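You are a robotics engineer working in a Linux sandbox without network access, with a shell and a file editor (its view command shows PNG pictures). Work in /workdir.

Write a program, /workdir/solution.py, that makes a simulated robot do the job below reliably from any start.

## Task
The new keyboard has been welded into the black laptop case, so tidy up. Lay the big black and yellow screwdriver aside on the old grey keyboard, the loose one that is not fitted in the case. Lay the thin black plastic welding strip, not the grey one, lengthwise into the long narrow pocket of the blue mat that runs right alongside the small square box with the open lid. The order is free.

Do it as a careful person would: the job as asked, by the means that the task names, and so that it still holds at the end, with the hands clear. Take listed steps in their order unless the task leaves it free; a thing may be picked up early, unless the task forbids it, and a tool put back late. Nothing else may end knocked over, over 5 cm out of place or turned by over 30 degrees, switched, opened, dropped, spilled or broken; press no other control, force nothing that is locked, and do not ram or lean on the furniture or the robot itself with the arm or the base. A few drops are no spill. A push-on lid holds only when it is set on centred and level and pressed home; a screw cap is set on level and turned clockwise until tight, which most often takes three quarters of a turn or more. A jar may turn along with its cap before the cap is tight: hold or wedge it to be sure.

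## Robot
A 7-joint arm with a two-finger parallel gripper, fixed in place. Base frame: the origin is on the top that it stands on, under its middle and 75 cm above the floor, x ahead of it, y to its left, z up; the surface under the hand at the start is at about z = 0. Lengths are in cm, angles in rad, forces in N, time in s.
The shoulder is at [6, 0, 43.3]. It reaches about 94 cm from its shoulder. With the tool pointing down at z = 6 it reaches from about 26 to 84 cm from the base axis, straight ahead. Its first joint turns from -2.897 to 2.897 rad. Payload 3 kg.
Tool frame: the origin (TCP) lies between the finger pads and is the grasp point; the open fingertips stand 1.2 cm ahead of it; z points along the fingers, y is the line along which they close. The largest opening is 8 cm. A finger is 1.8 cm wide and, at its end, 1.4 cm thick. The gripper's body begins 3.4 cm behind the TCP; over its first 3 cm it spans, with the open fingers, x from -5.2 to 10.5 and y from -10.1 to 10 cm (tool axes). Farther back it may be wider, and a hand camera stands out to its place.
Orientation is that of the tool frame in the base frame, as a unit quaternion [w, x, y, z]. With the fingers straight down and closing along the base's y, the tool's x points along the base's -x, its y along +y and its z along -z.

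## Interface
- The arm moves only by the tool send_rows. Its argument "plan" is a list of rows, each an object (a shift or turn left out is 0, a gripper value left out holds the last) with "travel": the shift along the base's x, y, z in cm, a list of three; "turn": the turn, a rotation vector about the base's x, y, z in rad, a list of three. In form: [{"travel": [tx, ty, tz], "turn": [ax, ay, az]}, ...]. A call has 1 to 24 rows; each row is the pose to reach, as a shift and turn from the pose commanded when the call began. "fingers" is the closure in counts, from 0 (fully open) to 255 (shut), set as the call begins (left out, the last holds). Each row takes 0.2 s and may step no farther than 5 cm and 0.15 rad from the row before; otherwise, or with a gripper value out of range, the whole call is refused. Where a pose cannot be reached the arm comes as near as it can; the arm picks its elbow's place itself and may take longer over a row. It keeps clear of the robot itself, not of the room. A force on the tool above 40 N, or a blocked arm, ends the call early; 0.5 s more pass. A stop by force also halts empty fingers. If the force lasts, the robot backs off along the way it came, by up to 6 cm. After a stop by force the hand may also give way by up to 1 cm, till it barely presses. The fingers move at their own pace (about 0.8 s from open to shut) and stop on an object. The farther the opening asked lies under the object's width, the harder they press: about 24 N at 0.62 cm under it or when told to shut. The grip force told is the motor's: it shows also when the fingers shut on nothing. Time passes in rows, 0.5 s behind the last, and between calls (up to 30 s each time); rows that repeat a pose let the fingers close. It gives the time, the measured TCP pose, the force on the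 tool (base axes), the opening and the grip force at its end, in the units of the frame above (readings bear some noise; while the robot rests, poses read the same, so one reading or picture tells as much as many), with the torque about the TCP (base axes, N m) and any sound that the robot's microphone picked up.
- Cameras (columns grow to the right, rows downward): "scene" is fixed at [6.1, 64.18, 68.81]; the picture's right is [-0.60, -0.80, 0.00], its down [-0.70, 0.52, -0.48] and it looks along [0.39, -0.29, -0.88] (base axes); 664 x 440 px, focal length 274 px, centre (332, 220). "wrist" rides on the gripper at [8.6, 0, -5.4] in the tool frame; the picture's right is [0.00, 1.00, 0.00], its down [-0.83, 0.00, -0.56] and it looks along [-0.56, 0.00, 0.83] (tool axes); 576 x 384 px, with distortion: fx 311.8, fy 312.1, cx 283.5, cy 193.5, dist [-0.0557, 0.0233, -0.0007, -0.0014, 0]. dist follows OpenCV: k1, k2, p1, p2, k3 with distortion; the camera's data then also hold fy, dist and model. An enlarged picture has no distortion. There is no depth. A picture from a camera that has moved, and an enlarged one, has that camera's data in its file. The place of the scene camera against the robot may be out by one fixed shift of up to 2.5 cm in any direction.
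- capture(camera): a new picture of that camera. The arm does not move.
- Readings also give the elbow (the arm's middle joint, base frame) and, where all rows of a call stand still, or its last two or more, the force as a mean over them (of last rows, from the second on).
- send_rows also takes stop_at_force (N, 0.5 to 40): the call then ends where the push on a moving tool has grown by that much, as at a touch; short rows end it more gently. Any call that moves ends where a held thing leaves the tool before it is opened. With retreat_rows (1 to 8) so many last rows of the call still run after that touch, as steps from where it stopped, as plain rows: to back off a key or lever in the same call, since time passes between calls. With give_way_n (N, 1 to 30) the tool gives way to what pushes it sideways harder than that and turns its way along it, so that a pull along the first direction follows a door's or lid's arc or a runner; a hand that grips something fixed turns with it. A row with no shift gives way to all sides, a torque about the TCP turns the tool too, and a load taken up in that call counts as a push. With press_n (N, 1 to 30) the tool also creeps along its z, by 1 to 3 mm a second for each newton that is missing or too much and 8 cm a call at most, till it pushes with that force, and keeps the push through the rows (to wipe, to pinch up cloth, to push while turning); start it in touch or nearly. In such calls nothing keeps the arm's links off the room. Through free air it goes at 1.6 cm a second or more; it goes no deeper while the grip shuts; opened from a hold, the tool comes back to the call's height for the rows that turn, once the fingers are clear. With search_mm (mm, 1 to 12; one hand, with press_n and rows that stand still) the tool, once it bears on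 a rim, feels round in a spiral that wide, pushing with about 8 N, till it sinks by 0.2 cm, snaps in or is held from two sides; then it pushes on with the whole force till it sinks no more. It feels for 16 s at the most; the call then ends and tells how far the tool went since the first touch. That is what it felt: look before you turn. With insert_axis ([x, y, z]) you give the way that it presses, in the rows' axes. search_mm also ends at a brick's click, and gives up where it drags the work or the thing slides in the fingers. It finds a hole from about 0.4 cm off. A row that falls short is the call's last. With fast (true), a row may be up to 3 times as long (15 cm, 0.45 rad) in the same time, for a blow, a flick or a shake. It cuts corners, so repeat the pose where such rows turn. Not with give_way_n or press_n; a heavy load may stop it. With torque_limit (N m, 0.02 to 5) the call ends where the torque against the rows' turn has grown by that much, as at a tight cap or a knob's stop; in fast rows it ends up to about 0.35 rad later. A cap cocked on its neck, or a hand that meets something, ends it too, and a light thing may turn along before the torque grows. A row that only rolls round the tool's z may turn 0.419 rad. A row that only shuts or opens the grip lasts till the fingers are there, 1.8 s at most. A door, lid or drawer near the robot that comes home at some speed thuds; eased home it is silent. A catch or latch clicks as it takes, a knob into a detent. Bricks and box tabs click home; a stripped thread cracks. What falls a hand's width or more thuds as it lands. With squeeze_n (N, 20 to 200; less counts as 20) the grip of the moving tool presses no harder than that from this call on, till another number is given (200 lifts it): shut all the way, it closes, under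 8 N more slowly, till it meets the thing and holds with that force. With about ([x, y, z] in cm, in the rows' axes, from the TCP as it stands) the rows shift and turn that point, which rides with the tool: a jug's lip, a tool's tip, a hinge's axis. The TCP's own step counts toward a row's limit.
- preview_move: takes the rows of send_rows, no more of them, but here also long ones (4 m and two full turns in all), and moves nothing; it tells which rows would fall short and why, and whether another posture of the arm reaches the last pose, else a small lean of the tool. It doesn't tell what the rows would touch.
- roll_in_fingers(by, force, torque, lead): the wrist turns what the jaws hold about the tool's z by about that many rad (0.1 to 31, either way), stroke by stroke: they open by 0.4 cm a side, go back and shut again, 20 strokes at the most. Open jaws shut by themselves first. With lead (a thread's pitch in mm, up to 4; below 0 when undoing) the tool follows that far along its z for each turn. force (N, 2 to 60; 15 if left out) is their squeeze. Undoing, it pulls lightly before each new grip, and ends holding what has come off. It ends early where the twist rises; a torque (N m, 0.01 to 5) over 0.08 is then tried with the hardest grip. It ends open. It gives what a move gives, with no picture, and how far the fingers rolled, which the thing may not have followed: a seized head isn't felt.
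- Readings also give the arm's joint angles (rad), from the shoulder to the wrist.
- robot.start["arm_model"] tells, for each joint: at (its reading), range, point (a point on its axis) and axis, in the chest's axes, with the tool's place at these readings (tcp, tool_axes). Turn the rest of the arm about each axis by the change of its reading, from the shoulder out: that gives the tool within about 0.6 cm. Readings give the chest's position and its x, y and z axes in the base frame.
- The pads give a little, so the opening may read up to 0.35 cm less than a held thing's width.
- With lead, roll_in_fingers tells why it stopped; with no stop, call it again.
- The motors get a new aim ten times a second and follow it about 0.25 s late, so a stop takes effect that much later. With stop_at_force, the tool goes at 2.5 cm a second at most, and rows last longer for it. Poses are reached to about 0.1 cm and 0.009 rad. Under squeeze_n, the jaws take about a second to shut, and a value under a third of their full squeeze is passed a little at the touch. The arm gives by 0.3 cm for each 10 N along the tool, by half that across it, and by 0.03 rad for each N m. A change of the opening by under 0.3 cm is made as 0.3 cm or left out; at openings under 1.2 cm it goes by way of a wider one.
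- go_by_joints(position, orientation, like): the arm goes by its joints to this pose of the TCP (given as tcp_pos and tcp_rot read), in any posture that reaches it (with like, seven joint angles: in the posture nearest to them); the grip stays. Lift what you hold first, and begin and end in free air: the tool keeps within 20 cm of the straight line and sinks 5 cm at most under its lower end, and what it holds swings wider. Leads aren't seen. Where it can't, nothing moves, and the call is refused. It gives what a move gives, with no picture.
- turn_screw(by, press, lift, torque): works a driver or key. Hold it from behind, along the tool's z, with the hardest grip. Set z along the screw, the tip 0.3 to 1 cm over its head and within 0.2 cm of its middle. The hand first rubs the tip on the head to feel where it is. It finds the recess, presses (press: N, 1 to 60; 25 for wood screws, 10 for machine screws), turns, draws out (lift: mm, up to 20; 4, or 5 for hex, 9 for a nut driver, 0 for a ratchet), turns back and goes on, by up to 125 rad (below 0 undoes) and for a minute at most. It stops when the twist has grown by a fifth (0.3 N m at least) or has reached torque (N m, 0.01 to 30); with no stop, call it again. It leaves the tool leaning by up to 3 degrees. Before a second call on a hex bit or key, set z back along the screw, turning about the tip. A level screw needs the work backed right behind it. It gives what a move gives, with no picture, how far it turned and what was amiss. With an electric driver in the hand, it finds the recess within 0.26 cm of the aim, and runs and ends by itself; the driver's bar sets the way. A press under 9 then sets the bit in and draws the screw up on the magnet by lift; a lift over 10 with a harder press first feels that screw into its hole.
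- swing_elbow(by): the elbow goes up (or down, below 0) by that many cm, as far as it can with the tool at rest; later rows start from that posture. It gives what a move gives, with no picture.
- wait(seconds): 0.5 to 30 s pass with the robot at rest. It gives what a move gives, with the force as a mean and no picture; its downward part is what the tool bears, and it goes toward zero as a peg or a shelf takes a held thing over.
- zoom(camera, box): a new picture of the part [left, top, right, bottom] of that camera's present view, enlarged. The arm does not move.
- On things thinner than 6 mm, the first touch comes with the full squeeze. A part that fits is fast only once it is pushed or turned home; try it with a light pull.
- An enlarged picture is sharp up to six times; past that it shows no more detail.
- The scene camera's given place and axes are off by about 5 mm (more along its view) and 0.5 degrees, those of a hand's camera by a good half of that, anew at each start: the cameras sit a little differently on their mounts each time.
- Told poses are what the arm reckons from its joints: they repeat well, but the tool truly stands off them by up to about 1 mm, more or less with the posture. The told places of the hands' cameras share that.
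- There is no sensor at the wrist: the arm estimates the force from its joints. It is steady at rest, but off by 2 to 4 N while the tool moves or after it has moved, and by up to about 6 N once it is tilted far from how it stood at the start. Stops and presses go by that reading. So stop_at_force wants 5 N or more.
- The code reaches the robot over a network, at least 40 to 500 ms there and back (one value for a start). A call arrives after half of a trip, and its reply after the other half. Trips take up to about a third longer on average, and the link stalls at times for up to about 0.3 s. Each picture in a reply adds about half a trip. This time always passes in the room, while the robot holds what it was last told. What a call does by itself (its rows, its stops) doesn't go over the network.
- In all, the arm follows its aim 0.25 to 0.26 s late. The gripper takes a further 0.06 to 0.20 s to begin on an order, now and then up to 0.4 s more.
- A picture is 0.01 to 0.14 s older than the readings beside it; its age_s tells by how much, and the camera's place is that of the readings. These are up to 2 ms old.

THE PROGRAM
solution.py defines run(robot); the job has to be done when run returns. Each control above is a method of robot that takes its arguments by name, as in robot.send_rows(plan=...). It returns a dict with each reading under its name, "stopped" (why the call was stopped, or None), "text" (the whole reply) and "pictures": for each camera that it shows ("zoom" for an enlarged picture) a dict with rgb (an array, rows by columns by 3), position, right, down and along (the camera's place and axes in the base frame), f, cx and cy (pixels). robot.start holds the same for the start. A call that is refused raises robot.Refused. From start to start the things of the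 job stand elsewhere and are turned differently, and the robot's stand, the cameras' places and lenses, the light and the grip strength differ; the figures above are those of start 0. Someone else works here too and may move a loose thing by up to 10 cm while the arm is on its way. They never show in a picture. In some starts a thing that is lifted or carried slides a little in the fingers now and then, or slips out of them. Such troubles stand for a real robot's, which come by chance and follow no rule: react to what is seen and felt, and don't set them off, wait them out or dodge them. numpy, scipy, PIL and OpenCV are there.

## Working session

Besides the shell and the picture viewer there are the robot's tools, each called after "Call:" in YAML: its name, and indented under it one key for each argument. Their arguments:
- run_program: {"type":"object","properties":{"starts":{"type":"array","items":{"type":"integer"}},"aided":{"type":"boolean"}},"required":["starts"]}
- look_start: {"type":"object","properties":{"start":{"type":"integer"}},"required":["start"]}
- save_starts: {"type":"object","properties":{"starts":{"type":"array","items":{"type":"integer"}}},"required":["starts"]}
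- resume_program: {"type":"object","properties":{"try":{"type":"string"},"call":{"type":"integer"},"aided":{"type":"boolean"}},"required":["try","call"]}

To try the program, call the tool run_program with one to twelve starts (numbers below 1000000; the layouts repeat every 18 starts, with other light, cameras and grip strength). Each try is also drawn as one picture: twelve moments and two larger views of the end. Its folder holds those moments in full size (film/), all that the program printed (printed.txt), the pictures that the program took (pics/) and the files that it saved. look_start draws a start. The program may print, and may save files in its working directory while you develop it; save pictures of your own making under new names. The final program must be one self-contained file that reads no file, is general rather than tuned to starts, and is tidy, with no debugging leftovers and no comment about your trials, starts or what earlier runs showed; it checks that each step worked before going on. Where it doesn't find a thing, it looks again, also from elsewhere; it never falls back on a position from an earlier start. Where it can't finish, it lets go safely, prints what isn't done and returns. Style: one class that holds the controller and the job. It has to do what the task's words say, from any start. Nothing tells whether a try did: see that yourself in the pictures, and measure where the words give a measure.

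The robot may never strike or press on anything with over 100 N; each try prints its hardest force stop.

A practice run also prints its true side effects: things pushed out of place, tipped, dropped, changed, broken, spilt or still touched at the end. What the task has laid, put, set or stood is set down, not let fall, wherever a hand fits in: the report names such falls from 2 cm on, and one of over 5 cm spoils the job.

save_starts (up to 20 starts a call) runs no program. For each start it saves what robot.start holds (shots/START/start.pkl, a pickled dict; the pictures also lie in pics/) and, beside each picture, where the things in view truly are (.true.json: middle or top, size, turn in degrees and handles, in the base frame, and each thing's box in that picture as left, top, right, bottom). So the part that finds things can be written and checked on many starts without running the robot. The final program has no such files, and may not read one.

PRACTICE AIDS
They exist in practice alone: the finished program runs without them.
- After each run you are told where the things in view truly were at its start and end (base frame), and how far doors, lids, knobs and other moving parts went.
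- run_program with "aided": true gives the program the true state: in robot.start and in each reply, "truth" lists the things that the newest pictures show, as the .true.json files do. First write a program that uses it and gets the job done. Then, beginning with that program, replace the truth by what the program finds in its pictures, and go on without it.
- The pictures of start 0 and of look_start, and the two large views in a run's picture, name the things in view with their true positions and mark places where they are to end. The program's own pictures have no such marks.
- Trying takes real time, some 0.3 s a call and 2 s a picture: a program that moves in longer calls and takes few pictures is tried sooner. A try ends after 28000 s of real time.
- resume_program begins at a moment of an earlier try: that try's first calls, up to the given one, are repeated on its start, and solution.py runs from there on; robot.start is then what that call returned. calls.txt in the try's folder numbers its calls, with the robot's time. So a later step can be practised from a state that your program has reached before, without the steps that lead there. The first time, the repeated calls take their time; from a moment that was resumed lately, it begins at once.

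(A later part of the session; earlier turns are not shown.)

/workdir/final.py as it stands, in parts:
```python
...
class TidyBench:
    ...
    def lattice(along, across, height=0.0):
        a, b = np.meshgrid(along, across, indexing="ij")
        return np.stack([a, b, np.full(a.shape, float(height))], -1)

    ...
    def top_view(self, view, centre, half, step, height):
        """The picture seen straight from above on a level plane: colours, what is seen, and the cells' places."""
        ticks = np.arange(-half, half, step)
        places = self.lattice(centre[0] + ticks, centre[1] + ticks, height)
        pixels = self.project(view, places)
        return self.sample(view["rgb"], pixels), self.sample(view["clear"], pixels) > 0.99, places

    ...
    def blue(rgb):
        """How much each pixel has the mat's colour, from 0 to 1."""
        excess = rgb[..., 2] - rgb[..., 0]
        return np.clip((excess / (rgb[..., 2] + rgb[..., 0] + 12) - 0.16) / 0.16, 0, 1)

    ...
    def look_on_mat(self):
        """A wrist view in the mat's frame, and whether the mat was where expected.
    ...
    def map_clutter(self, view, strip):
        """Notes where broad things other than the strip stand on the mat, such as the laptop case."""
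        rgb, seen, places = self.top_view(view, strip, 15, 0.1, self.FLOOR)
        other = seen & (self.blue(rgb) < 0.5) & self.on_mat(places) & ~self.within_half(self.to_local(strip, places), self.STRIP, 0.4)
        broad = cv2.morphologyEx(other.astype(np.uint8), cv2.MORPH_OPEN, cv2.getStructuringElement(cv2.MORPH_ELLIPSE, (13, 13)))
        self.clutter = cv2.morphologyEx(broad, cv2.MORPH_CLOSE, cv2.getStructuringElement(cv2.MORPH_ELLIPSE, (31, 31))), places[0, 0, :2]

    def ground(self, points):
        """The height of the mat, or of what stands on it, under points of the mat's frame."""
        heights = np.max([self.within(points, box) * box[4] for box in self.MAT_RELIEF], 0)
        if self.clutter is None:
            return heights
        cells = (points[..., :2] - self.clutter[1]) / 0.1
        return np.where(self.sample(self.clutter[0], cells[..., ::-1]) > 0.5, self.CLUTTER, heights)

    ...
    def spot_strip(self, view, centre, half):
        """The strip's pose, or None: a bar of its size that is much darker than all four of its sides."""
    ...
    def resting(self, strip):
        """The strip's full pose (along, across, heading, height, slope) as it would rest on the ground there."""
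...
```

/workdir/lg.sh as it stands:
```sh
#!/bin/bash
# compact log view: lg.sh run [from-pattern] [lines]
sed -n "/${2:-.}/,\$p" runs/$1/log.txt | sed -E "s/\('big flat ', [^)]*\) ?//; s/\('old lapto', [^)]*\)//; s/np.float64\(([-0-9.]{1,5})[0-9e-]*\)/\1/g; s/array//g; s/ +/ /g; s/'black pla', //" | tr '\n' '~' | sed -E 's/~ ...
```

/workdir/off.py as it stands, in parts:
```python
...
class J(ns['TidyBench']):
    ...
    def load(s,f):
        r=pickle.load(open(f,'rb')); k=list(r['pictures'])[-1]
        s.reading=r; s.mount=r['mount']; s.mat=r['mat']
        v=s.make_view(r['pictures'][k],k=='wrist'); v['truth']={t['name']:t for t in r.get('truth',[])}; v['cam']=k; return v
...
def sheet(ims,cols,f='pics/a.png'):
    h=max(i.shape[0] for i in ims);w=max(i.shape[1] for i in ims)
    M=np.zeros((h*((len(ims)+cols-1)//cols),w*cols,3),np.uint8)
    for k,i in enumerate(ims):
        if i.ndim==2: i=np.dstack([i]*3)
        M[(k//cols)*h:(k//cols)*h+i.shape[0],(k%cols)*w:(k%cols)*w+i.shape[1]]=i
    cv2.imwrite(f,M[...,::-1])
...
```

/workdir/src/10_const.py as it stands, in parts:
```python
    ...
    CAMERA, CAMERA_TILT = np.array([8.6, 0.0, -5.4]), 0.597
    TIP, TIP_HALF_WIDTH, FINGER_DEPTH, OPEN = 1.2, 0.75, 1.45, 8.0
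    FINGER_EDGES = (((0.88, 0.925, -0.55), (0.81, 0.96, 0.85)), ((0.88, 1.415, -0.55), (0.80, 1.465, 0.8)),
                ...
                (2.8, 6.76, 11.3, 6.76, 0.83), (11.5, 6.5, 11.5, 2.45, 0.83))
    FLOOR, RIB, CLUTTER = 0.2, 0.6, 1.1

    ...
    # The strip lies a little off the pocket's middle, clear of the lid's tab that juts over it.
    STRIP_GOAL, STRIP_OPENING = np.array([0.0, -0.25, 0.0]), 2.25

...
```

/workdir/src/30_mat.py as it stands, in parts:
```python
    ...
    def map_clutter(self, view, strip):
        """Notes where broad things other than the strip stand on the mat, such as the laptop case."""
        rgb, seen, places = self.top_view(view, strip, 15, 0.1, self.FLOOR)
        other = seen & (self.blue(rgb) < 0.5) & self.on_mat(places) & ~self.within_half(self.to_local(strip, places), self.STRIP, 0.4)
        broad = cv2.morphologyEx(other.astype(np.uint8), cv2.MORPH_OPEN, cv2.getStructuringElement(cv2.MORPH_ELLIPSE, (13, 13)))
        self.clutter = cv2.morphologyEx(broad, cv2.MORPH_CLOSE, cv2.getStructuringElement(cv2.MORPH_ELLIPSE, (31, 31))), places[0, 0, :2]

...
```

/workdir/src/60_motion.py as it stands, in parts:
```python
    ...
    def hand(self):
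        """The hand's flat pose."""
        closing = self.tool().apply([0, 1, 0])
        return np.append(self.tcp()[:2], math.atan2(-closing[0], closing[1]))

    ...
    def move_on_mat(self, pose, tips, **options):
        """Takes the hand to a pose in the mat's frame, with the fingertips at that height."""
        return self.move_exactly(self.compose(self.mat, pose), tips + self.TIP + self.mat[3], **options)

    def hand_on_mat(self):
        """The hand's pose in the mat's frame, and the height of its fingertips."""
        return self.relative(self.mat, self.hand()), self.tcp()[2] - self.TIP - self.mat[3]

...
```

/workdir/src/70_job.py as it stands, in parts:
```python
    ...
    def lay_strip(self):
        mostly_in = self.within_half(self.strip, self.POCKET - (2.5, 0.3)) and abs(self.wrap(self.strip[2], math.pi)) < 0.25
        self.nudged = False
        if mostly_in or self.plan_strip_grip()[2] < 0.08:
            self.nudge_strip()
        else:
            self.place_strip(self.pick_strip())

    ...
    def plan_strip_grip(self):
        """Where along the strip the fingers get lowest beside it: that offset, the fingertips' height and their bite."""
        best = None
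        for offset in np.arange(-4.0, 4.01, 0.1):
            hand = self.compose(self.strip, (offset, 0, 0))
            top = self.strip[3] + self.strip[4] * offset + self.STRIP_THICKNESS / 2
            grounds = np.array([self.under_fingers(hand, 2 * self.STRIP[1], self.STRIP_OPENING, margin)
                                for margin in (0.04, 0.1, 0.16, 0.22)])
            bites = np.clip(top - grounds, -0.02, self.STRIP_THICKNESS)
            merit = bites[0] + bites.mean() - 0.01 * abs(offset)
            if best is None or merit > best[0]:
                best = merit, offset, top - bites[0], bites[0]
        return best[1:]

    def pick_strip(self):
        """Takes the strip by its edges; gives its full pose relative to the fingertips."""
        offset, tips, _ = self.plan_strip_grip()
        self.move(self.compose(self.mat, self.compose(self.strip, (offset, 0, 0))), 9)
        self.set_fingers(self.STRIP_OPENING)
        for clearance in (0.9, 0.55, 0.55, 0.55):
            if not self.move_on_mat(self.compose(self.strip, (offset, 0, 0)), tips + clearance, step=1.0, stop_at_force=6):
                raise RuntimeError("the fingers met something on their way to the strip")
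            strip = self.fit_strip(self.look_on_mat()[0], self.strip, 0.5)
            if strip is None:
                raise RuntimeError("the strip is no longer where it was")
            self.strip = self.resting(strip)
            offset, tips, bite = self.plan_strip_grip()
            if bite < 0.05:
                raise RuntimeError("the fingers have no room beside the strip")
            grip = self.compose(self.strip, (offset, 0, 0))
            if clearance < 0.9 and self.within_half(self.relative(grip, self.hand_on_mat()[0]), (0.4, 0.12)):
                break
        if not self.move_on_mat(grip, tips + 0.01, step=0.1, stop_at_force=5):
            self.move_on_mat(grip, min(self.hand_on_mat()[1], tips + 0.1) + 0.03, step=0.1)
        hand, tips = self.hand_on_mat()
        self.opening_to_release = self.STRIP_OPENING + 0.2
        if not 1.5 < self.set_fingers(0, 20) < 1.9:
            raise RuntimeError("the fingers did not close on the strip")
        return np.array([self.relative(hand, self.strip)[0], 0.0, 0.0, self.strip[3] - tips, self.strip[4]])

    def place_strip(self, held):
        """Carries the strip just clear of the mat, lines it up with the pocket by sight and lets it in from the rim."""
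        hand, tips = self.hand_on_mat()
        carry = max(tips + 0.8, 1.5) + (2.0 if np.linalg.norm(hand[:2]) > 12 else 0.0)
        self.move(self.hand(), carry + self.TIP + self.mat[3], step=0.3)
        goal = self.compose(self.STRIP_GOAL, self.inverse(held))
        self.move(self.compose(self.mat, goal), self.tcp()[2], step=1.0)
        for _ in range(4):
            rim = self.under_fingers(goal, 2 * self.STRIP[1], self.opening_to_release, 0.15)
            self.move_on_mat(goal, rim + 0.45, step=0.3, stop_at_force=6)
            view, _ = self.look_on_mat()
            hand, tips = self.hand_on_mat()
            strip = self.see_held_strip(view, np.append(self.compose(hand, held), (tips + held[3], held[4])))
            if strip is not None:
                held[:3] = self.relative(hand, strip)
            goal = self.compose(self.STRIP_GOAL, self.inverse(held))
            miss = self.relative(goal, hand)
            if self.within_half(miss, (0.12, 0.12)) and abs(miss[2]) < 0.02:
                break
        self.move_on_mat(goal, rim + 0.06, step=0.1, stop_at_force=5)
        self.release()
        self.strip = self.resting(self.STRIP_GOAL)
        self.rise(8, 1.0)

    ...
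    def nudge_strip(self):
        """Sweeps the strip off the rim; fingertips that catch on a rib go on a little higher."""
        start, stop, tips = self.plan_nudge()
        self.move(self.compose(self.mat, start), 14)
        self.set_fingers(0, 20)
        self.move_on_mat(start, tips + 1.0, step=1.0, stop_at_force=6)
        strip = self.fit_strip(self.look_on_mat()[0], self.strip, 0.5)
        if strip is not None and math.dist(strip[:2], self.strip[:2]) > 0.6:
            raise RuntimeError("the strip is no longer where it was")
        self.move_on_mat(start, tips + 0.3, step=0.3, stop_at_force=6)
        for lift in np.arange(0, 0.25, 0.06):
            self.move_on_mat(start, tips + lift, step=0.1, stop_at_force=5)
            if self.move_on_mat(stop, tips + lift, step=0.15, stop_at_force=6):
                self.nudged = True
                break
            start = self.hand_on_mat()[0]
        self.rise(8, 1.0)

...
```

Call:
run_program:
  starts: [0,3,4,5,8,11]
  aided: true

```text
start 0: the program ran to its end; ended at 85 s after 51 calls; force stops 0; side effects: none; picture: runs/014_start0/film.png
truly, at the start (base frame, cm): big flat screwdriver middle [53.7, 9.0, 2.0], turned -115.0 degrees; old laptop keyboard middle [27.9, 47.7, 0.3], turned 6.0 degrees; black plastic strip middle [37.8, 8.2, 0.7], turned 74.0 degrees; long mat pocket top [36.7, 2.3, 0.2], turned 90.0 degrees; keyboard flat lead end middle [48.0, 23.6, 3.3], turned to -0.0 degrees (shut -25.0, open 150.0); keyboard flat lead middle [53.3, 25.4, 2.8], turned to -0.1 degrees (shut -25.0, open 150.0); pliers middle [55.1, 37.3, 0.8], turned 2.0 degrees; tweezers arm middle [33.0, 19.6, 1.1], turned to -0.0 degrees (shut 0.0, open 3.0); steel pry tool middle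 [39.6, 14.4, 0.4], turned 88.0 degrees; small screwdriver middle [28.9, 24.5, 1.7], turned -96.0 degrees; steel tweezers middle [33.0, 20.1, 0.6], turned 86.0 degrees; new laptop keyboard middle [49.8, 10.7, 0.6], turned 90.0 degrees; laptop top case middle [52.9, 11.0, 0.6], turned 90.0 degrees; silicone repair mat middle [44.3, 11.7, 0.4], turned 90.0 degrees; grey plastic strip middle [31.8, 9.2, 0.6], turned 83.0 degrees; magnifying glass middle [20.0, 22.0, 0.9], turned 95.0 degrees
truly, at the end (base frame, cm): big flat screwdriver middle [53.7, 9.0, 2.0], turned -115.0 degrees; old laptop keyboard middle [27.9, 47.7, 0.3], turned 6.0 degrees; black plastic strip middle [37.3, 2.9, 0.3], turned 90.0 degrees; long mat pocket top [36.7, 2.3, 0.2], turned 90.0 degrees; silicone repair mat middle [44.3, 11.7, 0.4], turned 90.0 degrees; steel pry tool middle [39.6, 14.4, 0.4], turned 88.0 degrees; grey plastic strip middle [31.8, 9.2, 0.6], turned 83.0 degrees; plastic chip middle [35.5, 13.4, 0.3], turned 98.0 degrees; new laptop keyboard middle [49.8, 10.7, 0.6], turned 90.0 degrees; second parts box lid middle [32.0, -1.6, 0.9], turned to -0.0 degrees (shut 0.0, open 186.0); first parts box lid middle [31.9, -6.1, 0.9], turned to -0.0 degrees (shut 0.0, open 186.0); laptop top case middle [52.9, 11.0, 0.6], turned 90.0 degrees; tweezers arm middle [32.9, 19.6, 1.1], turned to -0.0 degrees (shut 0.0, open 3.0); steel tweezers middle [33.0, 20.1, 0.6], turned 86.0 degrees; third parts box lid middle [24.9, 2.5, 0.5], turned to 185.8 degrees (shut 0.0, open 186.0); keyboard flat lead end middle [48.0, 23.6, 3.2], turned to -0.2 degrees (shut -25.0, open 150.0)
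truly, parts that move: keyboard flat lead end turns from -25 (shut) to 150 (open) degrees: -0 at the start, -0.2 to -0 on the way, -0.2 at the end; keyboard flat lead turns from -25 (shut) to 150 (open) degrees: -0.1 at the start, -0.5 to -0.1 on the way, -0.5 at the end; tweezers arm turns from 0 (shut) to 3 (open) degrees: -0 at the start, -0 to -0 on the way, -0 at the end; second parts box lid turns from 0 (shut) to 186 (open) degrees: -0 at the start, -0 to -0 on the way, -0 at the end; first parts box lid turns from 0 (shut) to 186 (open) degrees: -0 at the start, -0 to -0 on the way, -0 at the end; third parts box lid turns from 0 (shut) to 186 (open) degrees: 185.6 at the start, 185.6 to 185.8 on the way, 185.8 at the end
Trouble: test drop
Done True

start 3: the program ran to its end; ended at 84 s after 62 calls; force stops 0; side effects: none; picture: runs/014_start3/film.png
truly, at the start (base frame, cm): big flat screwdriver middle [53.7, 4.0, 2.0], turned -115.0 degrees; old laptop keyboard middle [21.5, 39.7, 0.3], turned -176.0 degrees; black plastic strip middle [37.8, 3.2, 0.7], turned 74.0 degrees; long mat pocket top [36.7, -2.7, 0.2], turned 90.0 degrees; laptop top case middle [52.9, 6.0, 0.6], turned 90.0 degrees; new laptop keyboard middle [49.8, 5.7, 0.6], turned 90.0 degrees; keyboard flat lead end middle [48.0, 18.6, 3.3], turned to -0.0 degrees (shut -25.0, open 150.0); keyboard flat lead middle [53.3, 20.4, 2.8], turned to -0.1 degrees (shut -25.0, open 150.0); silicone repair mat middle [44.3, 6.7, 0.4], turned 90.0 degrees; steel pry tool middle [39.6, 9.4, 0.4], turned 88.0 degrees; grey plastic strip middle [31.8, 4.2, 0.6], turned 83.0 degrees; tweezers arm middle [33.0, 14.6, 1.1], turned to -0.0 degrees (shut 0.0, open 3.0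); green soldering iron middle [53.9, -20.0, 1.4], turned 108.0 degrees; pliers middle [55.1, 32.3, 0.8], turned 2.0 degrees; second parts box lid middle [32.0, -6.6, 0.9], turned to -0.0 degrees (shut 0.0, open 186.0); first parts box lid middle [32.0, -11.1, 0.9], turned to -0.0 degrees (shut 0.0, open 186.0)
truly, at the end (base frame, cm): big flat screwdriver middle [53.7, 4.0, 2.0], turned -115.0 degrees; old laptop keyboard middle [21.5, 39.7, 0.3], turned -176.0 degrees; black plastic strip middle [36.9, -2.6, 0.3], turned 90.0 degrees; long mat pocket top [36.7, -2.7, 0.2], turned 90.0 degrees; silicone repair mat middle [44.3, 6.7, 0.4], turned 90.0 degrees; second parts box lid middle [32.0, -6.6, 0.9], turned to -0.0 degrees (shut 0.0, open 186.0); grey plastic strip middle [31.8, 4.2, 0.6], turned 83.0 degrees; steel pry tool middle [39.6, 9.4, 0.4], turned 88.0 degrees; plastic chip middle [35.5, 8.4, 0.3], turned 98.0 degrees; new laptop keyboard middle [49.8, 5.7, 0.6], turned 90.0 degrees; first parts box lid middle [32.0, -11.1, 0.9], turned to -0.0 degrees (shut 0.0, open 186.0); laptop top case middle [52.9, 6.0, 0.6], turned 90.0 degrees; third parts box lid middle [25.0, -2.5, 0.5], turned to 185.8 degrees (shut 0.0, open 186.0); tweezers arm middle [33.0, 14.6, 1.1], turned to -0.0 degrees (shut 0.0, open 3.0); steel tweezers middle [33.0, 15.1, 0.6], turned 86.0 degrees; steel bracket middle [41.5, -19.2, 0.1], turned 90.0 degrees
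truly, parts that move: keyboard flat lead end turns from -25 (shut) to 150 (open) degrees: -0 at the start, -0.1 to -0 on the way, -0.1 at the end; keyboard flat lead turns from -25 (shut) to 150 (open) degrees: -0.1 at the start, -0.3 to -0.1 on the way, -0.3 at the end; tweezers arm turns from 0 (shut) to 3 (open) degrees: -0 at the start, -0 to -0 on the way, -0 at the end; second parts box lid turns from 0 (shut) to 186 (open) degrees: -0 at the start, -0 to -0 on the way, -0 at the end; first parts box lid turns from 0 (shut) to 186 (open) degrees: -0 at the start, -0 to -0 on the way, -0 at the end; third parts box lid turns from 0 (shut) to 186 (open) degrees: 185.6 at the start, 185.6 to 185.8 on the way, 185.8 at the end
Trouble: test drop
Done True

start 4: the program ran to its end; ended at 147 s after 77 calls; force stops 0; side effects: none; picture: runs/014_start4/film.png
truly, at the start (base frame, cm): big flat screwdriver middle [53.7, 9.0, 2.0], turned -115.0 degrees; old laptop keyboard middle [47.0, 48.0, 0.3], turned 176.0 degrees; black plastic strip middle [37.8, 8.1, 0.7], turned 74.0 degrees; long mat pocket top [36.7, 2.3, 0.2], turned 90.0 degrees; sponge middle [30.0, 61.0, 1.6]; small screwdriver middle [28.9, 24.5, 1.7], turned -96.0 degrees; tip thermometer middle [44.0, 63.0, 1.6], turned 90.0 degrees; pliers middle [55.1, 37.2, 0.8], turned 2.0 degrees; keyboard flat lead end middle [48.0, 23.5, 3.3], turned to -0.0 degrees (shut -25.0, open 150.0); insulating tape middle [20.0, 63.0, 1.0], turned 90.0 degrees; magnifying glass middle [20.0, 22.0, 0.9], turned 95.0 degrees; thermometer switch middle [48.8, 65.3, 3.1], turned to -12.0 degrees (shut -12.0, open 12.0); tweezers arm middle [33.0, 19.6, 1.1], turned to -0.0 degrees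 (shut 0.0, open 3.0); steel tweezers middle [33.0, 20.1, 0.6], turned 86.0 degrees; keyboard flat lead middle [53.3, 25.3, 2.8], turned to -0.1 degrees (shut -25.0, open 150.0); steel pry tool middle [39.6, 14.4, 0.4], turned 88.0 degrees
truly, at the end (base frame, cm): big flat screwdriver middle [53.9, 9.0, 2.0], turned -115.0 degrees; old laptop keyboard middle [47.0, 48.0, 0.3], turned 176.0 degrees; black plastic strip middle [37.4, 1.8, 0.3], turned 89.0 degrees; long mat pocket top [36.7, 2.3, 0.2], turned 90.0 degrees; silicone repair mat middle [44.3, 11.7, 0.4], turned 90.0 degrees; second parts box lid middle [32.0, -1.6, 0.9], turned to -0.0 degrees (shut 0.0, open 186.0); grey plastic strip middle [31.8, 9.2, 0.6], turned 83.0 degrees; steel pry tool middle [39.6, 14.4, 0.4], turned 88.0 degrees; new laptop keyboard middle [50.0, 10.7, 0.6], turned 90.0 degrees; plastic chip middle [35.6, 13.4, 0.3], turned 98.0 degrees; first parts box lid middle [32.0, -6.1, 0.9], turned to -0.0 degrees (shut 0.0, open 186.0); laptop top case middle [53.1, 11.0, 0.6], turned 90.0 degrees; third parts box lid middle [25.0, 2.5, 0.5], turned to 185.8 degrees (shut 0.0, open 186.0); steel bracket middle [41.5, -14.2, 0.1], turned 90.0 degrees; tweezers arm middle [33.0, 19.6, 1.1], turned to -0.0 degrees (shut 0.0, open 3.0); steel tweezers middle [33.0, 20.1, 0.6], turned 86.0 degrees
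truly, parts that move: keyboard flat lead end turns from -25 (shut) to 150 (open) degrees: -0 at the start, -0.5 to -0 on the way, -0.5 at the end; thermometer switch turns from -12 (shut) to 12 (open) degrees: -12 at the start, -12 to -12 on the way, -12 at the end; tweezers arm turns from 0 (shut) to 3 (open) degrees: -0 at the start, -0 to -0 on the way, -0 at the end; keyboard flat lead turns from -25 (shut) to 150 (open) degrees: -0.1 at the start, -0.1 to -0.1 on the way, -0.1 at the end; second parts box lid turns from 0 (shut) to 186 (open) degrees: -0 at the start, -0 to -0 on the way, -0 at the end; first parts box lid turns from 0 (shut) to 186 (open) degrees: -0 at the start, -0 to -0 on the way, -0 at the end; third parts box lid turns from 0 (shut) to 186 (open) degrees: 185.6 at the start, 185.6 to 185.8 on the way, 185.8 at the end
Trouble: test drop
Done True

start 5: the program ran to its end; ended at 115 s after 64 calls; force stops 0; side effects: none; picture: runs/014_start5/film.png
truly, at the start (base frame, cm): big flat screwdriver middle [53.7, 9.0, 2.0], turned -115.0 degrees; old laptop keyboard middle [25.0, 46.3, 0.3], turned 13.0 degrees; black plastic strip middle [37.8, 8.1, 0.7], turned 74.0 degrees; long mat pocket top [36.7, 2.3, 0.2], turned 90.0 degrees; green soldering iron middle [53.9, -15.0, 1.4], turned 108.0 degrees; new laptop keyboard middle [49.8, 10.7, 0.6], turned 90.0 degrees; laptop top case middle [52.9, 11.0, 0.6], turned 90.0 degrees; steel bracket middle [41.5, -14.2, 0.1], turned 90.0 degrees; silicone repair mat middle [44.3, 11.7, 0.4], turned 90.0 degrees; second parts box lid middle [32.0, -1.6, 0.9], turned to -0.0 degrees (shut 0.0, open 186.0); first parts box lid middle [32.0, -6.1, 0.9], turned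 to -0.0 degrees (shut 0.0, open 186.0); steel pry tool middle [39.6, 14.4, 0.4], turned 88.0 degrees; grey plastic strip middle [31.8, 9.1, 0.6], turned 83.0 degrees; keyboard flat lead end middle [48.0, 23.5, 3.3], turned to -0.0 degrees (shut -25.0, open 150.0); third parts box lid middle [25.0, 2.5, 0.5], turned to 185.6 degrees (shut 0.0, open 186.0); soldering iron stand middle [27.0, -16.1, 4.7], turned 63.0 degrees
truly, at the end (base frame, cm): big flat screwdriver middle [53.7, 9.0, 2.0], turned -115.0 degrees; old laptop keyboard middle [25.0, 46.3, 0.3], turned 13.0 degrees; black plastic strip middle [36.3, 2.7, 0.3], turned 91.0 degrees; long mat pocket top [36.7, 2.3, 0.2], turned 90.0 degrees; silicone repair mat middle [44.3, 11.7, 0.4], turned 90.0 degrees; grey plastic strip middle [31.8, 9.2, 0.6], turned 83.0 degrees; second parts box lid middle [32.0, -1.6, 0.9], turned to -0.0 degrees (shut 0.0, open 186.0); steel pry tool middle [39.6, 14.4, 0.4], turned 88.0 degrees; plastic chip middle [35.6, 13.4, 0.3], turned 98.0 degrees; new laptop keyboard middle [49.8, 10.7, 0.5], turned 90.0 degrees; first parts box lid middle [32.0, -6.1, 0.9], turned to -0.0 degrees (shut 0.0, open 186.0); third parts box lid middle [25.0, 2.5, 0.5], turned to 185.8 degrees (shut 0.0, open 186.0); laptop top case middle [52.9, 11.0, 0.6], turned 90.0 degrees; tweezers arm middle [33.0, 19.6, 1.1], turned to -0.0 degrees (shut 0.0, open 3.0); steel tweezers middle [33.0, 20.1, 0.6], turned 86.0 degrees; keyboard flat lead end middle [48.0, 23.5, 3.2], turned to -0.2 degrees (shut -25.0, open 150.0)
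truly, parts that move: second parts box lid turns from 0 (shut) to 186 (open) degrees: -0 at the start, -0 to -0 on the way, -0 at the end; first parts box lid turns from 0 (shut) to 186 (open) degrees: -0 at the start, -0 to -0 on the way, -0 at the end; keyboard flat lead end turns from -25 (shut) to 150 (open) degrees: -0 at the start, -0.2 to -0 on the way, -0.2 at the end; third parts box lid turns from 0 (shut) to 186 (open) degrees: 185.6 at the start, 185.6 to 185.8 on the way, 185.8 at the end; tweezers arm turns from 0 (shut) to 3 (open) degrees: -0 at the start, -0 to -0 on the way, -0 at the end; keyboard flat lead turns from -25 (shut) to 150 (open) degrees: -0.1 at the start, -0.5 to -0.1 on the way, -0.5 at the end
Trouble: the fingers did not close on the strip
Trouble: test drop
Done True

start 8: the program ran to its end; ended at 116 s after 69 calls; force stops 0; side effects: none; picture: runs/014_start8/film.png
truly, at the start (base frame, cm): big flat screwdriver middle [53.7, 4.0, 2.0], turned -115.0 degrees; old laptop keyboard middle [28.5, 36.6, 0.3], turned 176.0 degrees; black plastic strip middle [37.8, 3.2, 0.7], turned 74.0 degrees; long mat pocket top [36.7, -2.7, 0.2], turned 90.0 degrees; keyboard flat lead end middle [48.0, 18.6, 3.3], turned to -0.0 degrees (shut -25.0, open 150.0); keyboard flat lead middle [53.3, 20.4, 2.8], turned to -0.1 degrees (shut -25.0, open 150.0); laptop top case middle [52.9, 6.0, 0.6], turned 90.0 degrees; new laptop keyboard middle [49.8, 5.7, 0.6], turned 90.0 degrees; silicone repair mat middle [44.3, 6.7, 0.4], turned 90.0 degrees; steel pry tool middle [39.6, 9.4, 0.4], turned 88.0 degrees; pliers middle [55.1, 32.3, 0.8], turned 2.0 degrees; tweezers arm middle [33.0, 14.6, 1.1], turned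 to -0.0 degrees (shut 0.0, open 3.0); steel tweezers middle [33.0, 15.1, 0.6], turned 86.0 degrees; grey plastic strip middle [31.8, 4.2, 0.6], turned 83.0 degrees; small screwdriver middle [28.9, 19.5, 1.7], turned -96.0 degrees; second parts box lid middle [32.0, -6.6, 0.9], turned to -0.0 degrees (shut 0.0, open 186.0)
truly, at the end (base frame, cm): big flat screwdriver middle [53.7, 4.0, 2.0], turned -115.0 degrees; old laptop keyboard middle [28.5, 36.6, 0.3], turned 176.0 degrees; black plastic strip middle [36.7, -2.1, 0.3], turned 90.0 degrees; long mat pocket top [36.7, -2.7, 0.2], turned 90.0 degrees; silicone repair mat middle [44.3, 6.7, 0.4], turned 90.0 degrees; grey plastic strip middle [31.8, 4.2, 0.6], turned 83.0 degrees; steel pry tool middle [39.6, 9.4, 0.4], turned 88.0 degrees; plastic chip middle [35.5, 8.4, 0.3], turned 98.0 degrees; second parts box lid middle [32.0, -6.6, 0.9], turned to -0.0 degrees (shut 0.0, open 186.0); new laptop keyboard middle [49.8, 5.7, 0.6], turned 90.0 degrees; first parts box lid middle [32.0, -11.1, 0.9], turned to -0.0 degrees (shut 0.0, open 186.0); laptop top case middle [52.9, 6.0, 0.6], turned 90.0 degrees; third parts box lid middle [25.0, -2.5, 0.5], turned to 185.8 degrees (shut 0.0, open 186.0); tweezers arm middle [33.0, 14.6, 1.1], turned to -0.0 degrees (shut 0.0, open 3.0); steel tweezers middle [33.0, 15.1, 0.6], turned 86.0 degrees; keyboard flat lead end middle [48.0, 18.6, 3.3], turned to -0.1 degrees (shut -25.0, open 150.0)
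truly, parts that move: keyboard flat lead end turns from -25 (shut) to 150 (open) degrees: -0 at the start, -0.1 to -0 on the way, -0.1 at the end; keyboard flat lead turns from -25 (shut) to 150 (open) degrees: -0.1 at the start, -0.2 to -0.1 on the way, -0.2 at the end; tweezers arm turns from 0 (shut) to 3 (open) degrees: -0 at the start, -0 to -0 on the way, -0 at the end; second parts box lid turns from 0 (shut) to 186 (open) degrees: -0 at the start, -0 to -0 on the way, -0 at the end; first parts box lid turns from 0 (shut) to 186 (open) degrees: -0 at the start, -0 to -0 on the way, -0 at the end; third parts box lid turns from 0 (shut) to 186 (open) degrees: 185.6 at the start, 185.6 to 185.8 on the way, 185.8 at the end
Trouble: test drop
Done True

start 11: the program ran to its end; ended at 108 s after 65 calls; force stops 0; side effects: none; picture: runs/014_start11/film.png
truly, at the start (base frame, cm): big flat screwdriver middle [53.7, 9.0, 2.0], turned -115.0 degrees; old laptop keyboard middle [27.0, 46.3, 0.3], turned 179.0 degrees; black plastic strip middle [37.8, 8.2, 0.7], turned 74.0 degrees; long mat pocket top [36.7, 2.3, 0.2], turned 90.0 degrees; magnifying glass middle [20.0, 22.0, 0.9], turned 95.0 degrees; small screwdriver middle [28.9, 24.5, 1.7], turned -96.0 degrees; tweezers arm middle [33.0, 19.6, 1.1], turned to -0.0 degrees (shut 0.0, open 3.0); steel tweezers middle [33.0, 20.1, 0.6], turned 86.0 degrees; insulating tape middle [20.0, 63.0, 1.0], turned 90.0 degrees; small wooden brush middle [0.0, 55.0, 0.4], turned 90.0 degrees; sponge middle [30.0, 61.0, 1.6]; keyboard flat lead end middle [48.0, 23.6, 3.3], turned to -0.0 degrees (shut -25.0, open 150.0); grey plastic strip middle [31.8, 9.2, 0.6], turned 83.0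 degrees; steel pry tool middle [39.6, 14.4, 0.4], turned 88.0 degrees; tip thermometer middle [44.0, 63.0, 1.6], turned 90.0 degrees
truly, at the end (base frame, cm): big flat screwdriver middle [53.7, 9.0, 2.0], turned -115.0 degrees; old laptop keyboard middle [27.0, 46.3, 0.3], turned 179.0 degrees; black plastic strip middle [36.9, 2.8, 0.3], turned 92.0 degrees; long mat pocket top [36.7, 2.3, 0.2], turned 90.0 degrees; silicone repair mat middle [44.3, 11.7, 0.4], turned 90.0 degrees; grey plastic strip middle [31.8, 9.2, 0.6], turned 83.0 degrees; steel pry tool middle [39.6, 14.4, 0.4], turned 88.0 degrees; plastic chip middle [35.5, 13.4, 0.3], turned 98.0 degrees; second parts box lid middle [32.0, -1.6, 0.9], turned to -0.0 degrees (shut 0.0, open 186.0); new laptop keyboard middle [49.8, 10.7, 0.6], turned 90.0 degrees; first parts box lid middle [32.0, -6.1, 0.9], turned to -0.0 degrees (shut 0.0, open 186.0); laptop top case middle [52.9, 11.0, 0.6], turned 90.0 degrees; third parts box lid middle [25.0, 2.5, 0.5], turned to 185.8 degrees (shut 0.0, open 186.0); tweezers arm middle [33.0, 19.6, 1.1], turned to -0.0 degrees (shut 0.0, open 3.0); steel tweezers middle [33.0, 20.1, 0.6], turned 86.0 degrees; keyboard flat lead end middle [48.0, 23.6, 3.2], turned to -0.1 degrees (shut -25.0, open 150.0)
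truly, parts that move: tweezers arm turns from 0 (shut) to 3 (open) degrees: -0 at the start, -0 to -0 on the way, -0 at the end; keyboard flat lead end turns from -25 (shut) to 150 (open) degrees: -0 at the start, -0.1 to -0 on the way, -0.1 at the end; second parts box lid turns from 0 (shut) to 186 (open) degrees: -0 at the start, -0 to -0 on the way, -0 at the end; keyboard flat lead turns from -25 (shut) to 150 (open) degrees: -0.1 at the start, -0.3 to -0.1 on the way, -0.3 at the end; first parts box lid turns from 0 (shut) to 186 (open) degrees: -0 at the start, -0 to -0 on the way, -0 at the end; third parts box lid turns from 0 (shut) to 186 (open) degrees: 185.6 at the start, 185.6 to 185.8 on the way, 185.8 at the end
Trouble: test drop
Done True
```

```bash
cd /workdir; for s in 0 3 4 5 8 11; do echo "== $s"; ./lg.sh 014_start$s . 400 | grep -E "Done where|touch|plan_nudge|NOTE|unflip|Trouble|pick_strip|on_mat.* 0\.6[0-9]?\] miss|look.* 13\.[0-9]" | sed -E 's/look [0-9]+ wrist \[[^]]*\] [0-9.]+/look/' | cut -c1-110; done
```

```text
== 0
[0] Done where [ 1.3 -0.3 0. ]
[5] look ([37.8, 8.2, 0.7], 74.0, 0) 
[25] touch [38.3 9.02 1.77] [-0.9, 0.3, 0.6]
[25] on_mat [ 6.82 -1.37 -0.28 0.61] miss [-0.03 -0. -0. 0.05] [-0.9, 0.3, 0.6]
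[26] on_mat [ 6.82 -1.37 -0.28 0.69] miss [-0.03 -0. -0. -0.03] [-0.9, 0.3, 0.7]
[28] pick_strip [-0.97 0. 0. 0.04 0. ]
Trouble: test drop
[41] look ([37.2, 3.5, 0.5], 89.0, 2) 
[41] plan_nudge (([ 7.99, -0.57, 1.57]), ([ 6.42, -0.57, 1.57]), 0.64)
[68] on_mat [ 7.99 -0.57 1.57 0.64] miss [ 0.05 0.07 0.01 -0.02] [-2.8, 1.0, 0.6]
[73] on_mat [ 6.42 -0.57 1.57 0.64] miss [-0.06 -0. -0. 0.02] [-0.5, 1.0, 0.8]
[84] look ([37.3, 2.9, 0.3], 90.0, 0) 
== 3
[0] Done where [ 3. -0.7 -0.14]
[6] look ([37.8, 3.2, 0.7], 74.0, 0) 
[24] touch [37.94 4.08 1.83] [-0.6, 1.2, -0.8]
[24] on_mat [ 6.82 -1.37 -0.28 0.61] miss [-0.02 0.04 0. 0.04] [-0.6, 1.2, -0.8]
[26] on_mat [ 6.82 -1.37 -0.28 0.68] miss [-0.01 -0.01 0. -0.01] [0.3, 0.5, -1.4]
[29] pick_strip [-0.99 0. 0. 0.03 0. ]
Trouble: test drop
[40] look ([37.2, 0.4, 0.6], 82.0, 3) 
[64] pick_strip [-4. 0. 0. -0.11 0.06]
[84] look ([36.9, -2.6, 0.3], 90.0, 0) 
== 4
[0] Done where [-1.5 -0.4 0. ]
[6] look ([37.8, 8.1, 0.7], 74.0, 0) 
[25] touch [38.3 9.04 2.18] [0.9, 1.0, 2.5]
[25] on_mat [ 6.81 -1.38 -0.28 0.61] miss [-0. -0.03 -0. 0.38] [0.9, 1.0, 2.5]
[32] pick_strip [-0.93 0. 0. -0.03 0. ]
Trouble: test drop
[45] look ([37.3, 0.8, 0.5], 89.0, 2) 
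[45] plan_nudge (([-8.39, -0.59, 1.57]), ([-6.42, -0.59, 1.57]), 0.64)
[73] touch [37.35 -5.98 2.01] [1.9, 0.8, 2.1]
[73] on_mat [-8.39 -0.59 1.57 0.64] miss [ 0.01 -0.05 0.01 0.23] [1.9, 0.8, 2.1]
[75] touch [37.31 -5.64 2.03] [-0.4, 0.3, 1.1]
[75] on_mat [-6.42 -0.59 1.57 0.64] miss [-1.63 -0.01 0.01 0.25] [-0.4, 0.3, 1.1]
[76] touch [37.33 -5.67 2.04] [0.4, 1.1, 0.8]
[78] touch [37.33 -5.39 2.08] [0.1, -0.2, 1.8]
[79] touch [37.35 -5.39 2.08] [0.9, 0.1, 3.4]
[82] touch [37.26 -4.84 2.12] [0.1, -0.2, 3.1]
[83] touch [37.24 -4.83 2.13] [-0.2, 0.4, 2.0]
[84] touch [37.33 -4.62 2.11] [0.2, 1.6, 2.0]
[89] touch [37.36 -4.6 2.12] [0.1, 0.2, 2.4]
[100] look ([37.3, -1.2, 0.6], 91.0, 3) 
[100] plan_nudge (([-10.32, -0.66, 1.57]), ([-6.42, -0.66, 1.57]), 0.64)
[125] touch [37.36 -7.93 1.89] [1.0, 1.2, 0.5]
[125] on_mat [-10.32 -0.66 1.57 0.64] miss [-0.03 -0.01 0. 0.14] [1.0, 1.2, 0.5]
[130] touch [37.38 -5.07 1.77] [-1.4, -1.6, 0.4]
[130] on_mat [-6.42 -0.66 1.57 0.64] miss [-1.07 -0.02 0. 0.02] [-1.4, -1.6, 0.4]
[132] touch [37.38 -5.05 1.78] [-0.5, -1.8, -0.5]
[146] look ([37.4, 1.8, 0.3], 89.0, 0) 
== 5
[0] Done where [0.5 0.9 0.05]
[6] look ([37.8, 8.1, 0.7], 74.0, 0) 
[23] touch [38.13 9.23 2.23] [-0.8, 0.1, -0.7]
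[23] on_mat [ 6.8 -1.36 -0.28 0.61] miss [-0. 0.01 0. 0.34] [-0.8, 0.1, -0.7]
Trouble: the fingers did not close on the strip
[36] look ([38.0, 8.1, 0.7], 74.0, 0) 
[60] on_mat [ 6.17 -1.37 -0.27 0.61] miss [ 0. -0.01 0. -0.04] [0.0, 0.9, -0.1]
[62] pick_strip [-0.41 0. 0. 0.13 0. ]
Trouble: test drop
[76] look ([36.0, 2.7, 0.8], 94.0, 24) 
[76] plan_nudge (([3.58, 2.86, 1.57]), ([3.58, 1.9 , 1.57]), 0.8400000000000001)
[101] touch [33.63 6.18 2.03] [1.5, 2.1, -0.4]
[114] look ([36.3, 2.7, 0.3], 91.0, 0) 
== 8
[0] Done where [ 1.75 -0.52 -0.04]
[5] look ([37.8, 3.2, 0.7], 74.0, 0) 
[21] on_mat [ 6.82 -1.37 -0.28 0.61] miss [-0.02 0.03 0. -0.02] [0.6, -0.4, -0.2]
[24] pick_strip [-0.97 0. 0. 0.11 0. ]
Trouble: test drop
[35] look ([37.1, -1.0, 0.5], 87.0, 3) 
[35] plan_nudge (([ 5.31, -2.64, 1.57]), ([ 5.31, -1.9 , 1.57]), 0.64)
[58] on_mat [ 5.31 -2.64 1.57 0.64] miss [-0.03 0.03 -0. -0.03] [0.6, 0.4, -1.4]
[62] on_mat [ 5.31 -1.9 1.57 0.64] miss [ 0.01 0.04 -0. -0.03] [0.3, 1.1, 0.0]
[72] look ([36.8, -1.0, 0.5], 91.0, 3) 
[72] plan_nudge (([8.52, 0.02, 1.57]), ([6.42, 0.02, 1.57]), 0.64)
[98] on_mat [8.52 0.02 1.57 0.64] miss [-0.03 0.01 0. -0.04] [1.6, -0.6, -1.3]
[103] touch [36.63 3.47 1.83] [1.2, 0.3, -0.2]
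[103] on_mat [6.42 0.02 1.57 0.64] miss [-0.01 0.04 -0. 0. ] [1.2, 0.3, -0.2]
[116] look ([36.7, -2.1, 0.3], 90.0, 0) 
== 11
[0] Done where [ 0.7 -0.46 -0.03]
[5] look ([37.8, 8.2, 0.7], 74.0, 0) 
[20] on_mat [ 6.8 -1.36 -0.28 0.61] miss [-0.04 -0.04 0. 0.03] [0.1, -0.7, 1.6]
[22] pick_strip [-0.98 0. 0. 0.06 0. ]
Trouble: test drop
[33] look ([37.3, 3.0, 0.5], 88.0, 2) 
[33] plan_nudge (([ 4.26, -2.69, 1.57]), ([ 4.26, -1.9 , 1.57]), 0.64)
[58] on_mat [ 4.26 -2.69 1.57 0.64] miss [ 0. 0.01 -0. 0.02] [1.1, -1.0, 5.0]
[60] on_mat [ 4.26 -1.9 1.57 0.64] miss [ 0.02 -0.03 -0. 0.02] [4.2, -1.0, 4.5]
[70] look ([36.9, 3.0, 0.5], 92.0, 2) 
[70] plan_nudge (([ 7.48, -0.01, 1.57]), ([ 6.42, -0.01, 1.57]), 0.64)
[90] on_mat [ 7.48 -0.01 1.57 0.64] miss [-0.01 -0.03 0.01 -0.02] [-0.1, -1.4, 1.9]
[92] touch [36.65 9.59 1.75] [1.0, 1.5, 1.0]
[92] on_mat [ 6.42 -0.01 1.57 0.64] miss [ 0.69 -0.01 0.01 -0. ] [1.0, 1.5, 1.0]
[108] look ([36.9, 2.8, 0.3], 92.0, 0) 
```

```bash
cd /workdir; ./lg.sh 014_start4 "plan_nudge" 400 | grep -E "look|fit_strip" | head -5;  cat > u6.py <<'E'
from off import *
j=J(); ims=[]
for r in sorted(glob.glob('runs/014*')):
    f=r+'/v004.pkl'; v=j.load(f); j.look=lambda v=v:v
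    w,_=j.look_on_mat(); st=j.spot_strip(w,(4,0),17)
    out=[]
    for h in (0.2,1.1):
        rgb,seen,pl=j.top_view(w,(6,-3),4,0.02,h)
        b=j.blue(rgb)[100:300].mean(0); c=pl[0,:,1]
        out.append(c[np.argmax(b>.5)])
    j.map_clutter(w,st); g=j.ground(j.lattice([6.8],np.arange(-3.5,-5,-.02)))[0]
    print(r,w['at'].round(1),np.round(out,2),round(-3.5-.02*np.argmax(g>1),2),[ (t['centre']) for t in v['truth'].values() if t['name']=='laptop top case'])
    v=j.load(r+'/v006.pkl'); ims.append(cv2.resize(v['rgb'][130:,100:480].astype(np.uint8),None,fx=1.4,fy=1.4))
sheet(ims,3)
E
python u6.py
```

```text
[68] look 8 wrist [37.21 -6.13 2.87] 0.0 ([37.4, -2.2, 0.6], 89.0, 4) 
 share 0.47[68] fit_strip None
[100] look 9 wrist [41.23 3.59 13.76] 7.97 ([37.3, -1.2, 0.6], 91.0, 3) 
 share 1.00[100] fit_strip [-3.51 -0.63 0.01 0.53 -0.04]
[120] look 10 wrist [37.27 -8.07 2.89] 0.0 ([37.3, -1.2, 0.6], 91.0, 3) 
runs/014_start0 [ 4.1 -0.3 23. ] [-4.36 -4.2 ] -4.36 [[52.9, 11.0, 0.6]]
runs/014_start11 [ 4.2  0.1 23.1] [-4.4  -4.22] -4.38 [[52.9, 11.0, 0.6]]
runs/014_start3 [ 3.9 -0.2 22.8] [-4.32 -4.16] -4.34 [[52.9, 6.0, 0.6]]
runs/014_start4 [ 4.2  0.3 23.3] [-4.34 -4.16] -4.38 [[52.9, 11.0, 0.6]]
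runs/014_start5 [ 4.2  0.3 23.7] [-4.4  -4.22] -4.38 [[52.9, 11.0, 0.6]]
runs/014_start8 [ 3.8 -0.1 23.2] [-4.34 -4.18] -4.36 [[52.9, 6.0, 0.6]]
```

View /workdir/pics/a.png

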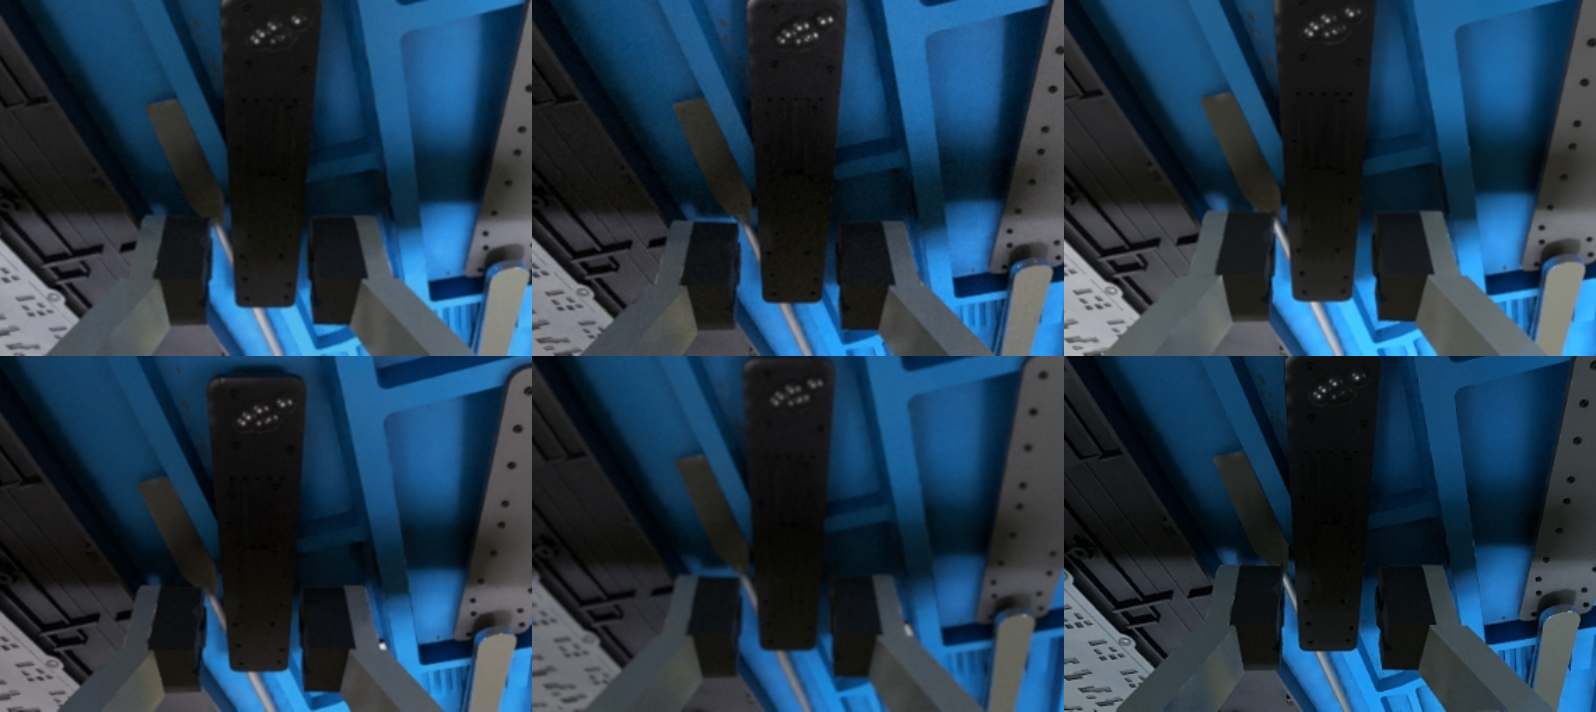

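```bash
cd /workdir; for r in runs/013* runs/014*; do grep -A3 -E "look.* 2\.[0-9]+ *\] 0\.0" $r/log.txt | grep fit_strip | sed -E 's/ +/ /g' | head -3 | sed "s/^/${r:5} /"; done
```

```text
013_start0  share 0.95[57] fit_strip [ 1.2 -0.44 -0.02 0.5 0.05]
013_start0  share 0.87[91] fit_strip [ 0.88 -0.46 -0.03 0.49 0.05]
013_start1  share 0.60[55] fit_strip None
013_start2  share 0.53[52] fit_strip None
013_start3  share 0.94[58] fit_strip [ 2.85 -0.54 -0.15 0.58 0.06]
013_start3  share 0.99[95] fit_strip [ 2.84 -0.56 -0.02 0.55 0.05]
013_start3  share 0.94[133] fit_strip [ 1.01 -0.54 -0.03 0.49 0.05]
014_start0  share 0.97[61] fit_strip [ 1.19 -0.46 -0.02 0.5 0.05]
014_start11  share 1.00[52] fit_strip [ 0.67 -0.42 -0.05 0.48 0.04]
014_start11  share 0.95[87] fit_strip [ 0.68 -0.11 0.03 0.51 0.04]
014_start4  share 0.47[68] fit_strip None
014_start4  share 0.86[120] fit_strip [-3.47 -0.6 0.01 0.59 -0.07]
014_start5  share 0.55[93] fit_strip None
014_start8  share 0.90[54] fit_strip [ 1.75 -0.46 -0.07 0.54 0.05]
014_start8  share 1.00[92] fit_strip [ 1.69 -0.04 0.02 0.52 0.05]
```

```bash
cd /workdir; python - <<'E'
s=open('src/30_mat.py').read()
s=s.replace("self.top_view(view, strip, 15, 0.1, self.FLOOR)","self.top_view(view, strip, 15, 0.1, self.CLUTTER)")
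s=s.replace("self.STRIP, 0.4)","self.STRIP, 0.5)")
open('src/30_mat.py','w').write(s)
s=open('src/10_const.py').read()
s=s.replace("= 1.2, 0.75, 1.45, 8.0","= 1.2, 0.85, 1.45, 8.0").replace("np.array([0.0, -0.25, 0.0]), 2.25","np.array([0.0, -0.25, 0.0]), 2.2")
s=s.replace("        self.nudged = False\n","        self.blocked_grips = []\n        self.nudged = False\n")
s=s.replace("    FLOOR, RIB, CLUTTER = 0.2, 0.6, 1.1","    RIB, CLUTTER = 0.6, 1.1")
open('src/10_const.py','w').write(s)
s=open('src/60_motion.py').read()
s=s.replace('''    def hand_on_mat(''','''    def lower_on_mat(self, pose, tips):
        """Lowers the fingertips gently to that height; False if something holds them well above it."""
        for _ in range(2):
            self.move_on_mat(pose, tips, step=0.1, stop_at_force=5)
            if self.hand_on_mat()[1] < tips + 0.1:
                return True
        return self.hand_on_mat()[1] < tips + 0.16

    def hand_on_mat(''')
open('src/60_motion.py','w').write(s)
s=open('src/70_job.py').read()
s=s.replace('''        if not self.move_on_mat(grip, tips + 0.01, step=0.1, stop_at_force=5):
            self.move_on_mat(grip, min(self.hand_on_mat()[1], tips + 0.1) + 0.03, step=0.1)
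''','''        if not self.lower_on_mat(grip, tips + 0.01):
            self.blocked_grips.append(grip[:2])
            raise RuntimeError("the fingers met something beside the strip")
''')
s=s.replace('''            merit = bites[0] + bites.mean() - 0.01 * abs(offset)
''','''            merit = bites[0] + bites.mean() - 0.01 * abs(offset)
            merit -= 0.06 * sum(math.dist(hand[:2], blocked) < 0.35 for blocked in self.blocked_grips)
''')
s=s.replace('''        self.move_on_mat(start, tips + 0.3, step=0.3, stop_at_force=6)
        for lift in np.arange(0, 0.25, 0.06):
            self.move_on_mat(start, tips + lift, step=0.1, stop_at_force=5)
''','''        self.move_on_mat(start, tips + 0.4, step=0.3, stop_at_force=6)
        if not self.lower_on_mat(start, tips):
            raise RuntimeError("the fingers met something beside the strip")
        for lift in np.arange(0, 0.25, 0.06):
            self.lower_on_mat(start, tips + lift)
''')
s=s.replace("        self.move_on_mat(goal, rim + 0.06, step=0.1, stop_at_force=5)\n","        self.lower_on_mat(goal, rim + 0.06)\n")
open('src/70_job.py','w').write(s)
E
cat > u7.py <<'E'
from off import *
j=J()
for r in sorted(glob.glob('runs/014*')):
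    f=r+'/v004.pkl'; v=j.load(f); j.look=lambda v=v:v
    w,_=j.look_on_mat(); st=j.spot_strip(w,(4,0),17)
    j.map_clutter(w,st); j.strip=j.resting(st); print(r,st.round(2),np.round(j.plan_strip_grip(),2))
E
python u7.py; ./build.sh dev
```

```text
runs/014_start0 [ 5.91 -1.1  -0.28  0.72  0.  ] [0.7 0.6 0.2]
runs/014_start11 [ 5.86 -1.12 -0.29  0.67 -0.  ] [0.6 0.6 0.2]
runs/014_start3 [ 5.9  -1.08 -0.28  0.7   0.  ] [0.5 0.6 0.2]
runs/014_start4 [ 5.89 -1.11 -0.28  0.71  0.  ] [0.4 0.6 0.2]
runs/014_start5 [ 5.87 -1.11 -0.28  0.65 -0.01] [0.7 0.6 0.2]
runs/014_start8 [ 5.89 -1.09 -0.28  0.68 -0.  ] [0.7 0.6 0.2]
1036 solution.py
```

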